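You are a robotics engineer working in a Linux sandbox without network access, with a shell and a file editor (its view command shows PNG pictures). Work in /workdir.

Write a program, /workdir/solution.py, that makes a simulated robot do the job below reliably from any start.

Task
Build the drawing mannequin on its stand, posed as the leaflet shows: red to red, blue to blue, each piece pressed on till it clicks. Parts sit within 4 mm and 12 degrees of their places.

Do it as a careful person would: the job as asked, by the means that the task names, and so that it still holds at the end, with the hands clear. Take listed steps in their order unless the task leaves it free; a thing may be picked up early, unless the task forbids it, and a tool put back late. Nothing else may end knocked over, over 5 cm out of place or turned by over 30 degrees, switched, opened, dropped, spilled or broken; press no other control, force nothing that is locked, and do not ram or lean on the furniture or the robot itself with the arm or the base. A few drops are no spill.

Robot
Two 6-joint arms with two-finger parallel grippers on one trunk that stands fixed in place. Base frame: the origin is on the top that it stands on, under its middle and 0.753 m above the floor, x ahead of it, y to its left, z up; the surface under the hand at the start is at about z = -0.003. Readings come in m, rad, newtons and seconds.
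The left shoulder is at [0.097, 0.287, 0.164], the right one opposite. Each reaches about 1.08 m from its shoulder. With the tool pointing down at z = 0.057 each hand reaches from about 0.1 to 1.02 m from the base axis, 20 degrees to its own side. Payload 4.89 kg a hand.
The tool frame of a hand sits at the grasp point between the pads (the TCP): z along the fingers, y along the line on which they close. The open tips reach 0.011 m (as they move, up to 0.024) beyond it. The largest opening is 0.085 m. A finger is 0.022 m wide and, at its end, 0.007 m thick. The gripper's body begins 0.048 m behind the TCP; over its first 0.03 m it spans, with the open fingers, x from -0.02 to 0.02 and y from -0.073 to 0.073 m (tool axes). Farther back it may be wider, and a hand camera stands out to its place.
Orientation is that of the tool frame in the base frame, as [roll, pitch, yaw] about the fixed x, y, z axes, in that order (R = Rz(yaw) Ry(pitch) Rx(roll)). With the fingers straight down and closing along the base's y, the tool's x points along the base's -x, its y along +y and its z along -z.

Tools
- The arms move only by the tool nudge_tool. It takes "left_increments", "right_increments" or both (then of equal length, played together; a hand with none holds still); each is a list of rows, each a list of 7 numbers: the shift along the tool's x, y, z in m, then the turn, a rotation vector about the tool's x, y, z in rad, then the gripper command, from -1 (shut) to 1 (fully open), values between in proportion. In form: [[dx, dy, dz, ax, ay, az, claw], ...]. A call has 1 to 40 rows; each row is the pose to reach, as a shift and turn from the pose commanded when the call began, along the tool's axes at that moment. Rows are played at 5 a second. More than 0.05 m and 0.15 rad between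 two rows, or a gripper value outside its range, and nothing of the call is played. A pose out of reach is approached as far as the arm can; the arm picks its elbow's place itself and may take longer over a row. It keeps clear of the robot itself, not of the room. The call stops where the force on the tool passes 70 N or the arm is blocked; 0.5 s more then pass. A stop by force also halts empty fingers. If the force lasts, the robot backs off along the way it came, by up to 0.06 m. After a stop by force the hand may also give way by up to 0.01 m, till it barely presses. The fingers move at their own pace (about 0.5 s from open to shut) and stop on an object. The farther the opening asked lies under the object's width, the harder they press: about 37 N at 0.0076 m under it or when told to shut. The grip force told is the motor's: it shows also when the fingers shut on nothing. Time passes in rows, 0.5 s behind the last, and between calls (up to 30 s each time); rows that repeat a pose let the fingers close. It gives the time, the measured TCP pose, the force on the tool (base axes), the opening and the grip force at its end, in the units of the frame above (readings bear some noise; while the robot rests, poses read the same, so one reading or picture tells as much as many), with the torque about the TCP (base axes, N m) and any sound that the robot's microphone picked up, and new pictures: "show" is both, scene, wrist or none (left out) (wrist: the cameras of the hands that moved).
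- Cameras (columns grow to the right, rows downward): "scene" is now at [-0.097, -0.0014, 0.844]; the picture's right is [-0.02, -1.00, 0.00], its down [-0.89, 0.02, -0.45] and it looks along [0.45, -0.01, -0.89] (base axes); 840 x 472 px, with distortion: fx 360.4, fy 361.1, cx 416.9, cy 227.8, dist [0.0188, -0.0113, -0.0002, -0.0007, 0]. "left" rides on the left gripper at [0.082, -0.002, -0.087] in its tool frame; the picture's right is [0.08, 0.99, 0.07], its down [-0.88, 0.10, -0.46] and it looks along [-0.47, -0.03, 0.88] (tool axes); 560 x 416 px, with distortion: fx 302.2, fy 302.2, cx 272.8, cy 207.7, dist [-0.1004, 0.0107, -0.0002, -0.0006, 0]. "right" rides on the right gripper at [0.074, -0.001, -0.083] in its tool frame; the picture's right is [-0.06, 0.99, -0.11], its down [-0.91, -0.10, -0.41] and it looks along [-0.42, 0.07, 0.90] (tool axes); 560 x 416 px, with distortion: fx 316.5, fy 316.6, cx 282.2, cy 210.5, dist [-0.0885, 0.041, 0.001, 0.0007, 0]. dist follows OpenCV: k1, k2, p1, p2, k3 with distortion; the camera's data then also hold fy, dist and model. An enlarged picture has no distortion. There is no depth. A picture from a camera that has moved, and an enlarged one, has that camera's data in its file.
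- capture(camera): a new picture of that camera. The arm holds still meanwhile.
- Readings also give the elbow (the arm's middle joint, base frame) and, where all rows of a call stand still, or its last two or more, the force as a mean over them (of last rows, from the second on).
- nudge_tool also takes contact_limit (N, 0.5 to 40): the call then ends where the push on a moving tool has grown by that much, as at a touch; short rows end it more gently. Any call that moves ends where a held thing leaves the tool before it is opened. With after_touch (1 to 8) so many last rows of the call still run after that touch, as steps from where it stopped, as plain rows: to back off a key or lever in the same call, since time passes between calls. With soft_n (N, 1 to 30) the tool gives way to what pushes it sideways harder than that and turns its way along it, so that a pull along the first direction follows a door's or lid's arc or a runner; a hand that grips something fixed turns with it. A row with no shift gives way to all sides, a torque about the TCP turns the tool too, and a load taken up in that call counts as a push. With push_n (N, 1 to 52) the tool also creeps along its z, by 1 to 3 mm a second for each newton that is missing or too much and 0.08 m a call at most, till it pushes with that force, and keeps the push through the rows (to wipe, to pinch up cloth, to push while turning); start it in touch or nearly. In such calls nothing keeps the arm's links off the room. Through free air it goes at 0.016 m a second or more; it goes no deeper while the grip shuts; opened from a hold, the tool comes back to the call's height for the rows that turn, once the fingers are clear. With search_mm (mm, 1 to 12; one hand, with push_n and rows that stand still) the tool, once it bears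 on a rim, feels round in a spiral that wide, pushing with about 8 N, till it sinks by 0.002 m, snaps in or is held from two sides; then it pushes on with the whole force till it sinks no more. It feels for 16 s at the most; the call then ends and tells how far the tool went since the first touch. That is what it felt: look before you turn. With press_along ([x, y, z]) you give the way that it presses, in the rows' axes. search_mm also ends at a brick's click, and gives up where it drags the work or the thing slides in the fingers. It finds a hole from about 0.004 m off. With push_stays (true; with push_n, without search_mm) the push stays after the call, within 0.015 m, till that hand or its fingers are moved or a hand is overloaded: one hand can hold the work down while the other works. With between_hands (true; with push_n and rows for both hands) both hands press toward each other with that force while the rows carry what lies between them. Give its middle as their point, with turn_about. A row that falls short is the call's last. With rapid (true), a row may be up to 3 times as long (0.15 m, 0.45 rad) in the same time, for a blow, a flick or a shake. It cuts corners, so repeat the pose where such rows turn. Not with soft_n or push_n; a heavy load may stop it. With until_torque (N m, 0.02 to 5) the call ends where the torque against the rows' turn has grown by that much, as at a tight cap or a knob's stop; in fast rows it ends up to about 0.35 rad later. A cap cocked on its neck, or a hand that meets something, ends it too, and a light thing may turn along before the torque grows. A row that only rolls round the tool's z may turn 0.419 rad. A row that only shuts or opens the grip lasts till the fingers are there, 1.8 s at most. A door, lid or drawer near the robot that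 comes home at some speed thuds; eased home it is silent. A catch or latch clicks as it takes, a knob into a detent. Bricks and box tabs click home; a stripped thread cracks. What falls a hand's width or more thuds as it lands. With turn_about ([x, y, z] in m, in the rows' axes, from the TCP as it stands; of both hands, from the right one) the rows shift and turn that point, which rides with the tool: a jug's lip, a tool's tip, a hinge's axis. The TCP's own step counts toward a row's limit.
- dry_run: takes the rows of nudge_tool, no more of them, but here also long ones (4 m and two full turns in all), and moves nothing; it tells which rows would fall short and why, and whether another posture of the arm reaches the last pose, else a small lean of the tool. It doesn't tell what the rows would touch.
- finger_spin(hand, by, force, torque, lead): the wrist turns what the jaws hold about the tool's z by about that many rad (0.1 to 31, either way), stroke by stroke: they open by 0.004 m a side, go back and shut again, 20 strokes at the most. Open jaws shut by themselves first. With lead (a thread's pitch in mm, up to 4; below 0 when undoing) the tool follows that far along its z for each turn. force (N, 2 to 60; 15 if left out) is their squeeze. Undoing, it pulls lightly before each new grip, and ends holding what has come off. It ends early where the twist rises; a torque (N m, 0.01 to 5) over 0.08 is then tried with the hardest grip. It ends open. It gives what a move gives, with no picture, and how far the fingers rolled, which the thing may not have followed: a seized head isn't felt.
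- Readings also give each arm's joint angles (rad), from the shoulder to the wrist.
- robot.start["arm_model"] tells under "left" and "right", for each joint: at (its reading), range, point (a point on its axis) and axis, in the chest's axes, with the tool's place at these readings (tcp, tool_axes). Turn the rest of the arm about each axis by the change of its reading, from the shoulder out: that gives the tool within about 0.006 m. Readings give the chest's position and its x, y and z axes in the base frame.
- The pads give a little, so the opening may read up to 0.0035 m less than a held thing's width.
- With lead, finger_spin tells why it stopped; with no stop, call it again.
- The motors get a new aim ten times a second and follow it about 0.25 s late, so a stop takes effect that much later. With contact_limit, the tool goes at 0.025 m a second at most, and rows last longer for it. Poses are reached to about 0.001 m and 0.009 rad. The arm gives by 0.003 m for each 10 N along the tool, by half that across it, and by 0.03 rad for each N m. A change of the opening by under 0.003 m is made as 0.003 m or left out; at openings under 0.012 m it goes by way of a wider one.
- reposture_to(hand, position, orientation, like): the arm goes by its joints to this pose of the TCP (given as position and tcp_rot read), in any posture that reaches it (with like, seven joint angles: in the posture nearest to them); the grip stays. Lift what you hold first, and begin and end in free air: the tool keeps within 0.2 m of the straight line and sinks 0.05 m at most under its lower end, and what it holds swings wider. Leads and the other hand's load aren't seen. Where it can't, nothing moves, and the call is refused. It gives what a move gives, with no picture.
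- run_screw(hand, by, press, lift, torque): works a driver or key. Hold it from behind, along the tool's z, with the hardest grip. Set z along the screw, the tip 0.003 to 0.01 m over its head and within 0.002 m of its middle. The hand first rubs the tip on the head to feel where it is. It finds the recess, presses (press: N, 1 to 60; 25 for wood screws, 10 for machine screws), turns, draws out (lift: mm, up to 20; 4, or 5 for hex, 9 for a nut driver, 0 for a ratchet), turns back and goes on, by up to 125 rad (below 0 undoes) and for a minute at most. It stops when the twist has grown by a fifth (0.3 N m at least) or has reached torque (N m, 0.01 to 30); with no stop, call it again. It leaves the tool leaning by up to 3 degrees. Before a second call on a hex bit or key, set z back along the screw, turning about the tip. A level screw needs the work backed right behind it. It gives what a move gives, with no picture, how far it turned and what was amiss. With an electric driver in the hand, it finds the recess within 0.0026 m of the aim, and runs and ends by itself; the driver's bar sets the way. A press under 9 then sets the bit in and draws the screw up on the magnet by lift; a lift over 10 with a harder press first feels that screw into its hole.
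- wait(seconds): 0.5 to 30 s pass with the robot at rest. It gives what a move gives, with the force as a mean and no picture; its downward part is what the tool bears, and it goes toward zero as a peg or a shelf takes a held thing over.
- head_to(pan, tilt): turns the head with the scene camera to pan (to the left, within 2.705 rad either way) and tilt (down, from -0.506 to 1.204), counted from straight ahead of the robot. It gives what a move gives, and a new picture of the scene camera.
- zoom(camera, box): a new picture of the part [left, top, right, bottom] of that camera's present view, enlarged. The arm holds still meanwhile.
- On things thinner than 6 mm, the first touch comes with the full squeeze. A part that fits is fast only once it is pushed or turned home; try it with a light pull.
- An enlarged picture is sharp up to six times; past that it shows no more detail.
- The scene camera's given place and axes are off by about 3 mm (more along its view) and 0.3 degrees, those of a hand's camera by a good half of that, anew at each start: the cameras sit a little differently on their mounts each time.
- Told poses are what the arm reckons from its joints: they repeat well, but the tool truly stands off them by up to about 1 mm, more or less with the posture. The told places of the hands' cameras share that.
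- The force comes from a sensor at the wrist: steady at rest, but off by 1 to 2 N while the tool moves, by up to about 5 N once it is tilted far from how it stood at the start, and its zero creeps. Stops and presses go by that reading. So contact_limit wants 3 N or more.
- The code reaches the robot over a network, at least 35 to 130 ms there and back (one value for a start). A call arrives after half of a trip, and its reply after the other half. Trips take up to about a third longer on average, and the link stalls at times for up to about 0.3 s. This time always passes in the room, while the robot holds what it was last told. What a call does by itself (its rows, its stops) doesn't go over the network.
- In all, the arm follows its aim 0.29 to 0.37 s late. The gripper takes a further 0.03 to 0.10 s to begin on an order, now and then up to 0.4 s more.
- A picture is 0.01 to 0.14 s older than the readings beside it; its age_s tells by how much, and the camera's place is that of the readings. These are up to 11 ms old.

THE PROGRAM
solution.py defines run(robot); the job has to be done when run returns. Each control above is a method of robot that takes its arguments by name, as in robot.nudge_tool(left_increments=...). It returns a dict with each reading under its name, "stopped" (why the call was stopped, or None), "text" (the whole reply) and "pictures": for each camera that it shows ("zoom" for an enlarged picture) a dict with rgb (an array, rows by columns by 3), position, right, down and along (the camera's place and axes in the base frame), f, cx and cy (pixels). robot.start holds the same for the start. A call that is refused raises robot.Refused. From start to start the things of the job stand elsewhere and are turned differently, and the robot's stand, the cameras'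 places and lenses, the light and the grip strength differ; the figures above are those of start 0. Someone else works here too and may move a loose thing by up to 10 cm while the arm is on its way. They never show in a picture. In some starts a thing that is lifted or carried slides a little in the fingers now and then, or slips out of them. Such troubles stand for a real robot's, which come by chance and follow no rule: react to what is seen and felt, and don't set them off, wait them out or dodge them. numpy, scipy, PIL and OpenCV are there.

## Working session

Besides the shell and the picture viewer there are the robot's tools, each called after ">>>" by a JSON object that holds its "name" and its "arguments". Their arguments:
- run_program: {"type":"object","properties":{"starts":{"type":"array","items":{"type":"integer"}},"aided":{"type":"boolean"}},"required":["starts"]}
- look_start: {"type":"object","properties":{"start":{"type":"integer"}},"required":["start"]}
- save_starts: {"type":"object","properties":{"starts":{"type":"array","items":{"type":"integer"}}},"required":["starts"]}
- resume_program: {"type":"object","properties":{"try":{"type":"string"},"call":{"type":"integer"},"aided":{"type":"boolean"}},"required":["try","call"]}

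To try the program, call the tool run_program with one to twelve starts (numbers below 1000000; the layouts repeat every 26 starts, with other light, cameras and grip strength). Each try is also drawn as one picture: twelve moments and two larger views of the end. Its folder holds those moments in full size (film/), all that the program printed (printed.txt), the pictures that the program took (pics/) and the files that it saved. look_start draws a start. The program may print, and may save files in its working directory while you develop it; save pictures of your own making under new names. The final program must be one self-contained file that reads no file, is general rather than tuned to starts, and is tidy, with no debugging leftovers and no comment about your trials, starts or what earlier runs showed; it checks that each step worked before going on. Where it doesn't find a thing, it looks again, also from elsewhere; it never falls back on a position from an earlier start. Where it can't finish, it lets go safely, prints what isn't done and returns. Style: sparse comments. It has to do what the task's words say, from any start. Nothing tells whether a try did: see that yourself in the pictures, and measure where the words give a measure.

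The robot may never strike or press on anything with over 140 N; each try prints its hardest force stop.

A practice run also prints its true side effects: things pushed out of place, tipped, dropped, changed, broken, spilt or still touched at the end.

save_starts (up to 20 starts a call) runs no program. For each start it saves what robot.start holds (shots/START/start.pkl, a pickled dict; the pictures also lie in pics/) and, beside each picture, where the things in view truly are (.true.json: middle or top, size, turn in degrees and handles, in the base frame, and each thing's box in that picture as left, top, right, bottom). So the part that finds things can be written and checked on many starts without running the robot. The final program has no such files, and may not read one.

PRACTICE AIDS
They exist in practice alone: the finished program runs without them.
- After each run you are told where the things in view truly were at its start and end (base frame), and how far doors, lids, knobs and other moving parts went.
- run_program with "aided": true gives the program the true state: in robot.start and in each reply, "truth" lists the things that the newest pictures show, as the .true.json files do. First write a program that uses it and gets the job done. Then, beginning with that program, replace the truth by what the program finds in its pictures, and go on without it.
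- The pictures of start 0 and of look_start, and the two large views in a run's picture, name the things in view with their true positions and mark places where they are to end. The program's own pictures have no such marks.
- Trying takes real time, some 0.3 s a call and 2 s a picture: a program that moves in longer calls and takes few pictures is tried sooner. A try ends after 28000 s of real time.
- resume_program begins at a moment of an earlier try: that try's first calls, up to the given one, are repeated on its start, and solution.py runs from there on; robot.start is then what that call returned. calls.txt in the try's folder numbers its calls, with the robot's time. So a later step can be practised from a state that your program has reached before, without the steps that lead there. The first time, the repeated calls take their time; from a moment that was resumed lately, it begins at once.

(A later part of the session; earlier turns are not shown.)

```bash
cd /workdir && wc -l src/*.py && cat src/30_body.py src/35_room.py
```

```text
   131 src/00_geometry.py
    61 src/10_shapes.py
    39 src/12_kit.py
    62 src/14_shape.py
   244 src/20_vision.py
   163 src/30_body.py
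   118 src/35_room.py
   287 src/40_rig.py
   281 src/45_find.py
   286 src/50_plans.py
   331 src/60_scout.py
   390 src/70_job.py
  2393 total
# ---------------------------------------------------------------- the robot's body

SHOULDER = np.array([0.06, -0.42, 0.164])
UPPER_ARM, LOWER_ARM, WRIST_SIDE, WRIST_AHEAD, HAND_LENGTH = 0.425, 0.392, 0.134, 0.1, 0.242
MIRROR = {'right': np.array([1.0, 1, 1]), 'left': np.array([1.0, -1, 1])}
JOINT_LOW = np.array([-1.6, -1.5, 0.25, -1.0, 0.35, -2.88])
JOINT_HIGH = np.array([2.2, 1.8, 2.72, 4.6, 2.79, 2.88])
FULL_OPENING = 0.085
PAD_HALF_WIDTH = 0.011


def nearer_hand(point):
    return HANDS[int(point[1] < 0)]


def skeleton(q):
    """Joint places and axes of a right arm for rows of joint angles."""
    q = np.atleast_2d(q).T[..., None]
    out = np.cos(q[0]) * X + np.sin(q[0]) * Y
    side = np.cos(q[0]) * Y - np.sin(q[0]) * X
    elbow = SHOULDER + UPPER_ARM * (np.sin(q[1]) * out + np.cos(q[1]) * Z)
    wrist = elbow + LOWER_ARM * (np.sin(q[1] + q[2]) * out + np.cos(q[1] + q[2]) * Z)
    pitch = q[1] + q[2] - q[3]
    ahead = np.cos(pitch) * out - np.sin(pitch) * Z
    up = np.sin(pitch) * out + np.cos(pitch) * Z
    across = np.sin(q[4]) * side + np.cos(q[4]) * up
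    z = np.cos(q[4]) * side - np.sin(q[4]) * up
    x = np.sin(q[5]) * across - np.cos(q[5]) * ahead
    y = np.cos(q[5]) * across + np.sin(q[5]) * ahead
    tcp = wrist + WRIST_SIDE * side + WRIST_AHEAD * ahead + HAND_LENGTH * z
    return side, elbow, wrist, ahead, tcp, np.stack([x, y, z], -1)


def tool_poses(hand, q):
    tcp, axes = skeleton(q)[4:]
    poses = np.tile(np.eye(4), (len(tcp), 1, 1))
    poses[:, :3, :3] = axes * np.outer(MIRROR[hand], MIRROR[hand])
    poses[:, :3, 3] = tcp * MIRROR[hand]
    return poses


def joint_angles(hand, poses):
    """Joint angles for tool poses, and by how much they stay inside the joints' ranges."""
    poses = np.reshape(poses, (-1, 4, 4))
    axes = poses[:, :3, :3] * np.outer(MIRROR[hand], MIRROR[hand])
    x, y, z = axes.transpose(2, 0, 1)
    centre = poses[:, :3, 3] * MIRROR[hand] - HAND_LENGTH * z - SHOULDER
    sine = WRIST_SIDE / norm(centre[:, :2])
    q0 = np.arctan2(centre[:, 1], centre[:, 0]) - np.arcsin(np.minimum(sine, 1))
    out = np.c_[np.cos(q0), np.sin(q0), 0 * q0]
    side = np.cross(Z, out)
    q4 = np.arccos(np.clip((z * side).sum(1), -1, 1))
    pitch = np.arctan2(-(z * out).sum(1), -z[:, 2])
    ahead = np.cos(pitch)[:, None] * out - np.sin(pitch)[:, None] * Z
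    q5 = np.arctan2((y * ahead).sum(1), -(x * ahead).sum(1))
    wrist = centre - WRIST_AHEAD * ahead
    reach, rise = (wrist * out).sum(1), wrist[:, 2]
    cosine = (reach ** 2 + rise ** 2 - UPPER_ARM ** 2 - LOWER_ARM ** 2) / (2 * UPPER_ARM * LOWER_ARM)
    q2 = np.arccos(np.clip(cosine, -1, 1))
    q1 = np.arctan2(reach, rise) - np.arctan2(LOWER_ARM * np.sin(q2), UPPER_ARM + LOWER_ARM * np.cos(q2))
    q = np.c_[q0, q1, q2, q1 + q2 - pitch, q4, q5]
    room = np.minimum(q - JOINT_LOW, JOINT_HIGH - q).min(1)
    return q, np.minimum(room, 0.8 - sine)


def tip_reach(opening):
    """How far the finger tips stand beyond the TCP."""
    return np.sqrt(0.0575 ** 2 - (opening / 2 - 0.0055) ** 2) - 0.033


def hand_boxes(opening):
    """The gripper as boxes (low and high corner) in the tool frame; the pads come first."""
    half, tip = opening / 2 / MM, tip_reach(opening) / MM
    knuckle = min(half + 60, 76)
    finger = [((-11, half, tip - 38), (11, half + 7.5, tip)),
              ((-8, half + 7, tip - 38), (8, half + 13.5, tip - 6)),
              ((-14, half + 1, tip - 54), (14, half + 20, tip - 37)),
              ((-14, half + 1, tip - 62), (14, half + 37, tip - 44)),
              ((-20, half / 2, tip - 78), (20, min(half + 46, 76), tip - 60))]
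    boxes = []
    for (x0, y0, z0), (x1, y1, z1) in finger:
        boxes += [((x0, y0, z0), (x1, y1, z1)), ((x0, -y1, z0), (x1, -y0, z1))]
    boxes += [((-20, -knuckle, -98), (20, knuckle, -48)), ((-38, -42, -150), (38, 42, -94)),
              ((-58, -17, -123), (-33, 17, -81)), ((35, -8, -128), (75, 8, -100)),
              ((58, -20, -124), (108, 20, -74))]
    return np.array(boxes) * MM


@functools.lru_cache(None)
def hand_lumps(opening):
    return [Lump(corners(*box)) for box in hand_boxes(opening)[:-2]]


def hand_balls(opening):
    half, tip = opening / 2 / MM, tip_reach(opening) / MM
    balls = [(0, 0, z, 46) for z in (-272, -232, -192, -152, -115)]
    balls += [(0, 0, -72, 34), (-45, 0, -102, 28), (83, 0, -100, 28), (52, 0, -116, 16)]
    for sign in (-1, 1):
        balls += [(0, sign * (half + 4), tip - 9, 14), (0, sign * (half + 6), tip - 28, 16),
                  (0, sign * (half + 17), tip - 53, 24), (0, sign * min(half + 38, 56), -70, 29)]
    return np.array(balls) * MM


def arm_balls(hand, q, in_tool):
    """Centres and radii of balls that cover the arm's links and those given in the tool frame."""
    side, elbow, wrist, ahead, tcp, axes = skeleton(q)
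    shoulder = SHOULDER + 0 * side
    links = [(shoulder + 0.06 * side, shoulder + 0.163 * side, 4, 0.069),
             (shoulder + 0.138 * side, elbow + 0.138 * side, 10, 0.056),
             (elbow + 0.16 * side, elbow + 0.01 * side, 4, 0.07),
             (elbow + 0.007 * side, wrist + 0.007 * side, 10, 0.048),
             (wrist - 0.015 * side, wrist + 0.1 * side, 4, 0.048),
             (wrist + WRIST_SIDE * side - 0.03 * ahead, wrist + WRIST_SIDE * side + 0.06 * ahead, 3, 0.047)]
    centres = [np.linspace(a, b, count, axis=1) for a, b, count, _ in links]
    centres.append(tcp[:, None] + in_tool[:, :3] @ axes.transpose(0, 2, 1))
    radii = [np.full(count, radius) for _, _, count, radius in links] + [in_tool[:, 3]]
    return np.concatenate(centres, 1) * MIRROR[hand], np.concatenate(radii)


UPPER_BALLS, LOWER_BALLS, WRIST_BALLS, HAND_BALLS = slice(0, 14), slice(18, 29), slice(28, None), slice(38, None)
FIXED_BALLS = np.array([(0.06, y, z, 0.078) for y in (-0.42, 0.42) for z in (0.02, 0.07, 0.12, 0.18)]
                       + [(0, 0, 0.005, 0.058), (0, 0, 0.045, 0.056), (0, 0, 0.09, 0.045), (-0.05, 0, 0.1, 0.045)]
                       + [(x, y, 0.088, 0.024) for x in (0.035, 0.06) for y in (-0.012, 0.012)]
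                       + [(0, 0, z, 0.032) for z in np.arange(0.13, 0.5, 0.035)]
                       + [(-0.05, 0, z, 0.08) for z in (0.55, 0.65, 0.75, 0.85)])


def ball_gaps(centres, radii, others, other_radii):
    """The least gap for each row of balls to a set of balls, or to each row of other balls."""
    square = (centres ** 2).sum(-1)[..., None] + (others ** 2).sum(-1)[..., None, :]
    square -= 2 * centres @ np.swapaxes(others, -1, -2)
    return (np.sqrt(np.maximum(square, 0)) - radii[:, None] - other_radii).min((1, 2))


def box_gap(points, boxes):
    if not len(points):
        return np.inf
    over = np.maximum(boxes[:, None, 0] - points, points - boxes[:, None, 1])
    return (norm(np.maximum(over, 0)) + np.minimum(over.max(-1), 0)).min()


def box_corners(boxes):
    return boxes[:, corners((0, 0, 0), (1, 1, 1)).astype(int), [0, 1, 2]].reshape(-1, 3)


def hand_gaps(boxes, poses, other_boxes):
    """The gaps between a gripper and others at the given poses in its frame."""
    own, theirs = np.broadcast_to(np.eye(3), (len(poses), 3, 3)), poses[:, :3, :3].transpose(0, 2, 1)
    ways = np.concatenate([own, theirs, unit(np.cross(own[:, :, None], theirs[:, None]) + 1e-6).reshape(-1, 9, 3)], 1)
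    in_theirs = ways @ poses[:, :3, :3]
    centres = in_theirs @ other_boxes.mean(2).transpose(0, 2, 1) + ways @ poses[:, :3, 3:]
    halves = np.abs(in_theirs) @ np.ptp(other_boxes, axis=2).transpose(0, 2, 1) / 2
    gaps = np.abs((ways @ boxes.mean(1).T)[..., None] - centres[:, :, None]) - halves[:, :, None]
    return (gaps - (np.abs(ways) @ np.ptp(boxes, axis=1).T / 2)[..., None]).max(1).min((1, 2))


def in_the_way(eye, points, centres, radii):
    """Whether any of the balls stands between the eye and each of the points."""
    ways = np.atleast_2d(points) - eye
    along = np.clip((unit(ways)[:, None] * (centres - eye)).sum(-1), 0, norm(ways)[:, None])
    return (norm(eye + along[..., None] * unit(ways)[:, None] - centres) < radii).any(1)


# ---------------------------------------------------------------- the work place

TABLE_HALF = np.array([0.695, 0.402])
PLATES = [(frame(SHOULDER * [1, side, 0] + 1 * MM * Z), np.full(2, 0.1)) for side in (1, -1)]


class Part:
    """A piece of the figure, with the (part, peg number) pairs that it goes onto."""

    def __init__(self, kind, colour=None, bases=(), spin=0.0):
        self.kind, self.colour, self.bases, self.spin = kind, colour, bases, spin
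        self.name = f'{colour} {kind}' if colour else kind
        self.shape = self.pose = None
        self.built, self.perched, self.sure, self.grasped = not bases, False, 0.0, []

    def pegs_below(self):
        return np.array([apply(base.pose, base.shape.pegs[peg]) for base, peg in self.bases])

    @property
    def centre(self):
        return apply(self.pose, self.shape.centre)


def figure():
    """The stand and the parts in the leaflet's order."""
    sides = ('red', 'blue')
    parts = [Part('stand')]
    parts += [Part('foot', side, [(parts[0], k)]) for k, side in enumerate(sides)]
    for kind in ('shin', 'thigh'):
        parts += [Part(kind, below.colour, [(below, 0)]) for below in parts[-2:]]
    parts.append(Part('hip', None, [(thigh, 0) for thigh in parts[-2:]]))
    for kind in ('waist', 'chest', 'neck', 'head'):
        parts.append(Part(kind, None, [(parts[-1], 0)]))
    parts += [Part('arm', side, [(parts[-3], 1 + k)], np.pi * (1 - k)) for k, side in enumerate(sides)]
    return parts + [Part('forearm', below.colour, [(below, 0)]) for below in parts[-2:]]


class Room:
    """The parts and whatever else the arms have to keep clear of."""

    def __init__(self):
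        self.parts = figure()
        self.stand = self.parts[0]
        self.table = 0.0
        self.walls = self.leaflet = self.board = self.board_half = None
        self.pins = np.zeros((0, 3))
        self.resize(0.98)

    def resize(self, scale):
        self.scale = scale
        for part in self.parts:
            part.shape = Shape(part.kind, part.colour, scale)

    def place(self, part):
        return spun(frame(part.pegs_below().mean(0)), azimuth_of(self.stand.pose[:3, 0]) + part.spin)

    def twist(self, part):
        return 0.0 if part.shape.round else apart(upright(part.pose), self.place(part))[1]

    def fix(self, part):
        """Notes that a part has clicked home, which leaves only its turn about a single peg open."""
        place = self.place(part)
        axes = (place if part.shape.round or len(part.bases) > 1 else upright(part.pose))[:3, :3]
        part.pose, part.sure, part.built, part.perched = frame(place[:3, 3], axes), 1.0, True, False

    def whole(self):
        """The stand's shape with all that is built on it."""
        back = inverse(self.stand.pose)
        return self.stand.shape.joined([(part.shape, back @ part.pose) for part in self.parts[1:] if part.built])

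    def move_figure(self, pose):
        change = upright(pose) @ inverse(upright(self.stand.pose))
        for part in self.parts:
            if part.built or part.perched:
                part.pose = change @ part.pose

    def near(self, point, distance, but=()):
        return [part for part in self.parts if part.pose is not None and part not in but
                and norm(part.centre - point) < distance + part.shape.radius]

    def bodies(self, point, distance, but=()):
        return [(part.shape.lumps, part.pose) for part in self.near(point, distance, but)]

    def off_board(self, points):
        return (np.abs(apply(inverse(self.board), points)[..., :2]) - self.board_half).max(-1)

    def on_table(self, points):
        return (np.abs(points @ self.walls[:, :3].T + self.walls[:, 3] - TABLE_HALF) < TABLE_HALF - 0.01).all(-1)

    def slabs(self):
        return [(self.board, self.board_half), *PLATES]

    def heights(self, points, margin=0.0):
        """How high points are over the board or the arms' plates, grown by the margin, or over the table."""
        tops = [np.where((np.abs(apply(inverse(pose), points)[..., :2]) < half + margin).all(-1), pose[2, 3], self.table)
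                for pose, half in self.slabs()]
        return points[..., 2] - np.max(tops, 0)

    def obstacles(self, point, but=()):
        """Points on what stands near a place."""
        loops = [apply(pose, np.c_[[(1, 1), (1, -1), (-1, -1), (-1, 1)] * half, np.full(4, -MM)]) for pose, half in self.slabs()]
        pins = (self.pins[:, None] + lathe([(2, 2.3), (5, 2.3)], sides=6).reshape(-1, 3) * MM).reshape(-1, 3)
        low = np.concatenate([pins] + [along_loop(loop, 4 * MM)[0] for loop in loops])
        skins = [apply(part.pose, part.shape.skin[::1 if norm(part.centre - point) < 0.07 else 4])
                 for part in self.near(point, 0.2, but)]
        return np.concatenate([low[norm(low - point) < 0.08], *skins])

    def side_gaps(self, centres, radii):
        gaps = np.minimum((centres @ self.walls[:, :3].T + self.walls[:, 3]).min(-1), self.leaflet.distance(centres))
        return np.minimum((gaps - radii).min(1), ball_gaps(centres, radii, FIXED_BALLS[:, :3], FIXED_BALLS[:, 3]))

    def low_gaps(self, centres, radii):
        balls = np.concatenate([np.c_[apply(part.pose, part.shape.balls[:, :3]), part.shape.balls[:, 3]]
                                for part in self.parts if part.pose is not None])
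        return np.minimum((centres[..., 2] - radii).min(1) - self.table - 0.015,
                          ball_gaps(centres, radii, balls[:, :3], balls[:, 3]))
```

```bash
cd /workdir && cat src/50_plans.py
```

```text
# ---------------------------------------------------------------- choosing grasps

LEAN_COST, HANDOVER_COST, MOVE_COST = 0.8, 1.0, 5.5
RELEASE = 5 * MM
Plan = collections.namedtuple('Plan', 'cost hand number pose tool width opening')


def pinch(points):
    """How the pads would meet points given in a tool frame that lies at the finger tips:
    the middle of the contact, the width and the grip's flaw."""
    inside = np.minimum(PAD_HALF_WIDTH - np.abs(points[:, 0]), -points[:, 2])
    points, inside = points[inside > -1.5 * MM], inside[inside > -1.5 * MM]
    if not (inside > 3 * MM).any():
        return np.zeros(3), 0.0, np.inf
    spots, spreads, slopes, beds = [], [], [], []
    for side in (1, -1):
        height = side * points[:, 1]
        top = height[inside > 0].max()
        patch = points[(inside > 0) & (height > top - 0.3 * MM)]
        spots.append(patch.mean(0) * [1, 0, 1] + side * top * Y)
        spreads.append(norm(patch.std(0)) / MM)
        slopes.append((height.max() - height[inside > 3 * MM].max()) / MM)
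        beds.append(inside[height > top - 1 * MM].mean())
    middle, (dx, width, dz) = np.mean(spots, 0), spots[0] - spots[1]
    if max(slopes) > 0.9 or np.hypot(dx, dz) / MM > 1 + max(spreads) or middle[2] < -0.022 or width > 0.08:
        return middle, width, np.inf
    depth = min(PAD_HALF_WIDTH - abs(middle[0]), -middle[2])
    shallow = 0.3 * ramp(depth, 6 * MM, 0) + 0.8 * ramp(min(beds), 4 * MM, MM) + 2 * ramp(-middle[2], 5.5 * MM, MM) ** 2
    return middle, width, 2 * max(slopes) ** 2 + 2 / (1 + min(spreads)) + shallow + ramp(width, 0.035, 0.055)


def grip_sites(shape):
    """Closing directions, each with the points (mm) that the pads may aim at."""
    across = lattice([0], (-7, 0, 7), [7.4])
    if shape.round:
        return [(Y, lattice([0], [0], np.arange(4, shape.points[:, 2].max() / MM, 3))), (Z, across[:, [1, 0, 2]])]
    if shape.kind == 'foot':
        return [(Z, lattice([0], (-29, -26, -23, -20), [5.6])), (X, lattice([0], (-4, 0, 4, 8), [3])),
                (Y, lattice([0], [0], (0, 3, 6, 9, 12)))]
    if shape.kind == 'arm':
        return [(Y, lattice((0, 3, 6), [0], (7, 10, 13))), (X, across)] + [
            (turn(k * X) @ Z, lattice((18, 21, 24, 27), [0], [7.4])) for k in circle(12) / 2]
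    if shape.kind == 'hip':
        return [(Y, lattice((-4, 0, 4), [0], (9, 14))), (Z, lattice((-3, 3), [0], [15])), (X, [(0, 0, 9)])]
    return [(Y, lattice((-4, 0, 4), [0], (24, 29))), (Z, lattice((-35, -32, -3, 3, 32, 35), [0], [25]))]


class Grasps:
    """The sound ways to grip a shape, as tool poses in its frame. A family differs in depth alone."""

    def __init__(self, shape):
        self.skin = np.concatenate([lump.skin(1.1 * MM) for lump in shape.lumps])
        rows, family = [], 0
        for closing, aims in grip_sites(shape):
            first = -Z if abs(closing[2]) < 1e-6 else X
            for aim, swing in itertools.product(aims, circle(24)[:13 if shape.round else 24]):
                way = turn(swing * closing) @ first
                axes = np.c_[np.cross(closing, way), closing, way]
                local = (self.skin - np.multiply(aim, MM)) @ axes
                family += 2
                for depth in np.array([-3, -2, -1, 0, 1.5, 3, 4.5, 6, 8]) * MM:
                    middle, width, flaw = pinch(local - depth * Z)
                    if np.isfinite(flaw):
                        tips = frame(np.multiply(aim, MM) + depth * way, axes)
                        tool = tips @ frame(middle[1] * Y - tip_reach(width) * Z)
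                        rows += [(spun(tool, k * np.pi), width, flaw, apply(tips, middle), family + k) for k in (0, 1)]
        self.tools, self.widths, self.flaws, self.contacts, self.families = map(np.array, zip(*rows))
        self.boxes = np.array([hand_boxes(width) for width in self.widths])
        self.corners = np.array([apply(tool, box_corners(boxes)) for tool, boxes in zip(self.tools, self.boxes)])
        self.press_costs = self.flaws + press_cost(self.tools, self.contacts, self.corners)

    def best_of_families(self, costs):
        order = np.argsort(costs, kind='stable')
        order = order[np.isfinite(costs[order])]
        return order[np.sort(np.unique(self.families[order], return_index=True)[1])]


def press_cost(tools, contacts, hand_corners):
    """How ill grasps suit pressing the part down onto its peg."""
    lean = np.arccos(np.clip(-tools[..., 2, 2], -1, 1))
    lever = np.abs(np.cross(contacts, tools[..., :3, 1])[..., 2])
    lowest = hand_corners[..., :32, 2].min(-1)
    fits = (lowest > 0.7 * MM) & (lever < 0.012) & (lean < 1.7) & (np.abs(tools[..., 2, 1]) < 0.25)
    cost = LEAN_COST * ramp(lean, 0.1, 0.9) + 0.1 * lean + lever / 0.008 + contacts[..., 2] / 0.08
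    return np.where(fits, cost + ramp(lowest, 2.5 * MM, 0.7 * MM), np.inf)


class Planner:
    """Chooses how a part is picked up, passed to the other hand and brought to its place."""

    def __init__(self, rig, room):
        self.rig, self.room = rig, room
        self.known = {}

    def grasps(self, part):
        if part.kind not in self.known:
            self.known[part.kind] = Grasps(part.shape)
        return self.known[part.kind]

    def arm_costs(self, hand, tools, opening, lift=0.05):
        """How ill the arm reaches working poses, with their ways back and up."""
        raised = tools.copy()
        raised[:, 2, 3] += lift
        q, room = joint_angles(hand, np.r_[tools, backed(tools, 0.06), raised])
        q, room = q.reshape(3, -1, 6), room.reshape(3, -1).min(0)
        costs, fine = np.full(len(tools), np.inf), room > 0.03
        if fine.any():
            gaps = self.rig.clearance(hand, q[:, fine].reshape(-1, 6), False, opening).reshape(3, -1).min(0)
            costs[fine] = np.where(gaps > 0.003, ramp(gaps, 0.025, 0.003) + 0.5 * ramp(room[fine], 0.35, 0), np.inf)
        return costs

    def seating(self, part, hand, tool, width):
        """The cost of the best way to set a part on its place with this grasp, and the part's pose there."""
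        place = self.room.place(part)
        poses = np.array([spun(place, by) for by in (circle(24) if part.shape.round else [0])])
        tools = poses @ tool
        costs = self.arm_costs(hand, tools, width + 0.01)
        costs += 0.3 * (1 - tools[:, 1, 2] * MIRROR[hand][1]) + 0.1 * (1 + tools[:, 0, 0])
        points, boxes = self.room.obstacles(place[:3, 3], [part]), hand_boxes(min(width + RELEASE, FULL_OPENING))
        best = np.inf, None
        for k in np.argsort(costs):
            if costs[k] >= best[0]:
                break
            local = apply(inverse(tools[k]), points)
            above = points[:, 2] > place[2, 3] + 1 * MM
            above &= norm((points[:, None] - part.pegs_below())[..., :2]).min(1) > 4 * MM
            gap = min(box_gap(local[above], boxes), box_gap(local[above] + 0.02 * Z, boxes),
                      box_gap(local[~above], boxes[4:]) - 2 * MM,
                      self.room.heights(apply(tools[k], box_corners(boxes))).min() - 8 * MM)
            cost = costs[k] + 1.5 * ramp(gap, 6 * MM, 0.7 * MM) ** 2
            if gap > 0.7 * MM and cost < best[0]:
                best = cost, poses[k]
        return best

    def seating_as_held(self, part, hand, hold):
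        tool, width = inverse(hold), self.rig.opening(hand)
        tips = tool @ frame(tip_reach(width) * Z)
        middle, _, flaw = pinch(apply(inverse(tips), self.grasps(part).skin))
        press = min(flaw, 4) + press_cost(tool, apply(tips, middle), apply(tool, box_corners(hand_boxes(width))))
        cost, pose = self.seating(part, hand, tool, width) if np.isfinite(press) else (np.inf, None)
        return press + cost, pose

    def cheapest(self, part, hand, tools, width):
        options = [(*self.seating(part, hand, tool, width), tool) for tool in tools]
        cost, pose, tool = min(options, key=lambda option: option[0])
        return cost, None if pose is None else pose @ tool

    def pressing(self, part, hand):
        """The cost of pressing a part that sits on its peg with the shut finger tips, and the tool's pose."""
        top = part.shape.points[norm(part.shape.points[:, :2]) < 3.5 * MM, 2].max()
        down = frame((top + tip_reach(0)) * Z, turn(np.pi * X))
        return self.cheapest(part, hand, [spun(down, by) for by in circle(1 if part.shape.round else 8)], 0.0)

    def squeezing(self, part, hand):
        """The cost of squeezing a part and the joint under it together between the pads, and the tool's pose."""
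        top, bottom = part.shape.points[:, 2].max(), -part.bases[0][0].shape.pegs[0, 2]
        middle = frame((top + bottom) / 2 * Z, np.c_[Y, Z, X])
        tools = [backed(spun(middle, by), tip_reach(top - bottom) - 8 * MM) for by in circle(2)]
        return self.cheapest(part, hand, tools, FULL_OPENING - 0.01)

    def takers(self, part, hand):
        """Grasps with which a hand could take a part over and seat it: tools, numbers and costs."""
        grasps, rows = self.grasps(part), []
        for k in grasps.best_of_families(grasps.press_costs)[:48]:
            cost = grasps.press_costs[k] + self.seating(part, hand, grasps.tools[k], grasps.widths[k])[0]
            rows += [(spun(np.eye(4), by) @ grasps.tools[k], k, cost)
                     for by in (circle(4) if part.shape.round else [0]) if np.isfinite(cost)]
        return [np.array(column) for column in zip(*rows)]

    def handovers(self, part, tool, width, takers):
        """The costs of passing a part from this grasp to each of the takers."""
        tools, numbers, costs = takers
        opened = np.array([hand_boxes(min(w + 0.008, FULL_OPENING)) for w in self.grasps(part).widths[numbers]])
        gaps = hand_gaps(hand_boxes(min(width + RELEASE, FULL_OPENING)), inverse(tool) @ tools, opened)
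        return np.where(gaps > 2 * MM, HANDOVER_COST + costs + 1.5 * ramp(gaps, 8 * MM, 2 * MM) ** 2, np.inf)

    def meetings(self, giver, relative, width):
        """Tool poses for the giving hand at which the other can reach the relative pose, the best first."""
        rig, taker = self.rig, OTHER[giver]
        down, across = unit(Z + relative[:3, 2]), unit(Z - relative[:3, 2])
        level = np.c_[-Z, Y, X] @ np.c_[down, across, np.cross(down, across)].T
        turns = [turn((yaw + np.pi * (giver == 'left')) * Z) @ turn(roll * X) @ turn(pitch * Y) @ level
                 for yaw, roll, pitch in lattice((-0.8, -0.4, 0, 0.4, 0.8), (-0.5, 0, 0.5), (-1.2, -0.6, 0, 0.5))]
        spots = lattice((-0.1, 0, 0.1), (-0.2, -0.1, 0, 0.1, 0.2), (0.09, 0.16, 0.34)) + self.room.board[:3, 3]
        tools = np.array([frame(spot, axes) for spot in spots for axes in turns])
        rooms = [joint_angles(hand, poses)[1] for hand, poses in ((giver, tools), (taker, tools @ relative))]
        costs = 3 * tools[:, 2, 3] + sum(ramp(room, 0.5, 0) for room in rooms) + 0.3 * (tools[:, 2, :3] @ down)
        order = np.argsort(costs)
        order = order[np.minimum(*rooms)[order] > 0.1]
        for batch in np.array_split(order, max(len(order) // 60, 1)):
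            poses, gaps = {giver: tools[batch], taker: tools[batch] @ relative}, []
            for far in (0, 0.07):
                q = {hand: joint_angles(hand, backed(poses[hand], far)) for hand in HANDS}
                gaps += [np.where(q[hand][1] > 0.05, rig.clearance(hand, q[hand][0], False), -1) for hand in HANDS]
                (a, a_radii), (b, b_radii) = (rig.balls(hand, q[hand][0], width) for hand in HANDS)
                arm = slice(HAND_BALLS.start + 2)
                gaps += [ball_gaps(a[:, arm], a_radii[arm], b, b_radii), ball_gaps(b[:, arm], b_radii[arm], a, a_radii)]
            yield from tools[batch][np.min(gaps, 0) > 0.02]

    def picks(self, part, lying, hand, skew):
        """Free grasps of a part that lies at this pose and is turned by the skew as the jaws close."""
        grasps, room = self.grasps(part), self.room
        skin, centre = apply(lying, part.shape.skin), apply(lying, part.shape.centre)
        poses = [turned(lying, turn(skew * Z), centre)]
        if part.shape.round:
            level = spun(poses[0], np.arctan2(lying[2, 1], lying[2, 0]))
            poses = [spun(level, by) for by in circle(12 if abs(lying[2, 2]) > 0.9 else 2)]
        sunk = np.clip(room.heights(skin).min(), -1.5 * MM, 6 * MM)
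        points = room.obstacles(centre, [part])
        marks = grasps.tools[:, :3] @ [0, 0, -0.01, 1]
        flaws = grasps.flaws + 0.7 * ramp(norm(marks[:, None] - marks[part.grasped]), 0.02, 0).sum(1)
        if skew:
            jammed = norm(apply(poses[0], part.shape.skin[::2])[:, None] - points).min(initial=1) < 1.5 * MM
            flaws += 2 + 2 * abs(skew) + 3 * jammed + norm(grasps.contacts - part.shape.centre) / 0.01
        for pose in poses:
            tools = pose @ grasps.tools
            fine = (tools[:, 2, 2] < -0.45) & (np.abs(tools[:, 2, 1]) < 0.45)
            heights = np.full(len(tools), -1.0)
            heights[fine] = room.heights(apply(pose, grasps.corners[fine]), 1 * MM).min(1) - sunk
            costs = flaws + ramp(heights, 2.2 * MM, 0.7 * MM) + 0.5 * (1 + tools[:, 2, 2])
            costs = np.where(heights > 0.7 * MM, costs + 2 * np.abs(tools[:, 2, 1]), np.inf)
            numbers = np.union1d(grasps.best_of_families(costs), grasps.best_of_families(costs + grasps.press_costs))
            if not len(numbers):
                continue
            costs[numbers] += self.arm_costs(hand, tools[numbers], np.median(grasps.widths[numbers]) + 0.005)
            for k in numbers[np.isfinite(costs[numbers])]:
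                local, width = apply(inverse(tools[k]), points), grasps.widths[k]
                local = local[(local[:, 2] < 0.03) & ((np.abs(local[:, 0]) < 0.026) | (local[:, 2] < -0.068))]
                shut = box_gap(local, grasps.boxes[k])
                if skew:
                    local = np.r_[local, apply(inverse(tools[k]), skin)]
                for spare in (0.016, 0.026, 0.04) if skew else (0.012, 0.008, 0.005):
                    opening = min(width + spare, FULL_OPENING)
                    gap = min(shut, box_gap(local, hand_boxes(opening)))
                    if gap > min(2.5 * MM, shut - 0.1 * MM):
                        break
                if gap > 0.7 * MM:
                    tight = ramp(gap, 3 * MM, 0.7 * MM) + 0.6 * ramp(opening - width, 0.012, 0.004)
                    yield Plan(costs[k] + tight, hand, k, pose, tools[k], width, opening)

    def ranked(self, part, picks):
        """Yields picks with what follows them counted in, the best first."""
        grasps, queue, order = self.grasps(part), [], itertools.count()
        takers = functools.lru_cache(None)(lambda hand: self.takers(part, hand))
        seating = functools.lru_cache(None)(lambda hand, k: self.seating(part, hand, grasps.tools[k], grasps.widths[k]))
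        for pick in picks:
            for way, least in (('seat', grasps.press_costs[pick.number]), ('known', MOVE_COST),
                               ('pass', HANDOVER_COST + grasps.press_costs.min())):
                heapq.heappush(queue, (pick.cost + least, next(order), way, pick))
        while queue and np.isfinite(queue[0][0]):
            total, _, way, pick = heapq.heappop(queue)
            if way == 'known':
                yield pick._replace(cost=total)
            elif way == 'seat':
                heapq.heappush(queue, (total + seating(pick.hand, pick.number)[0], next(order), 'known', pick))
            elif takers(OTHER[pick.hand]):
                more = self.handovers(part, grasps.tools[pick.number], pick.width, takers(OTHER[pick.hand])).min()
                heapq.heappush(queue, (pick.cost + more, next(order), 'known', pick))

    def plans(self, part, pose):
        """Ways to take a part up, the best first, and last those that swivel it as the jaws close."""
        rig = self.rig
        for skews in ([0], (-0.3, 0.3, -0.6, 0.6, -1.0, 1.0)):
            picks = [pick for hand in HANDS for skew in skews for pick in self.picks(part, pose, hand, skew)]
            for plan in self.ranked(part, picks):
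                q = joint_angles(plan.hand, [plan.tool, backed(plan.tool, 0.06)])[0]
                if (rig.clearance(plan.hand, q, False, plan.opening).min() > 0
                        and len(rig.rests_clear_of(OTHER[plan.hand], *rig.balls(plan.hand, q, plan.opening), 0.015))):
                    yield plan

    def layings(self, part, hand, hold, spots, cramps):
        """Poses in which a held part can be laid on one of the spots, those first that suit what follows."""
        shape, tool, width = part.shape, inverse(hold), self.rig.opening(hand)
        ups = np.concatenate([resting_ups(part.kind) @ turn(by * Z) for by in circle(72 if shape.round else 1)])
        fingers = apply(tool, box_corners(hand_boxes(width + RELEASE)))
        lows = (shape.points @ ups.T).min(0)
        spare = (fingers @ ups.T).min(0) - lows
        k = (np.minimum(spare, 0) - 2 * MM * ups @ tool[:3, 2]).argmax()
        lying = frame(axes=turn_onto(ups[k], Z))
        lying[:3, 3] = -apply(lying, shape.centre) * [1, 1, 0] - (lows[k] + min(spare[k], 0)) * Z
        poses = np.reshape([spun(frame(spot), by) @ lying for spot in spots for by in circle(8)], (-1, 4, 4))
        costs = np.repeat(cramps, 8) + self.arm_costs(hand, poses @ tool, width) + 0.4 * self.rig.random.random(len(poses))
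        best = [k for k in np.argsort(costs)[:8] if np.isfinite(costs[k])]
        return poses[sorted(best, key=lambda k: costs[k] + next(self.plans(part, poses[k]), [99])[0])]
```

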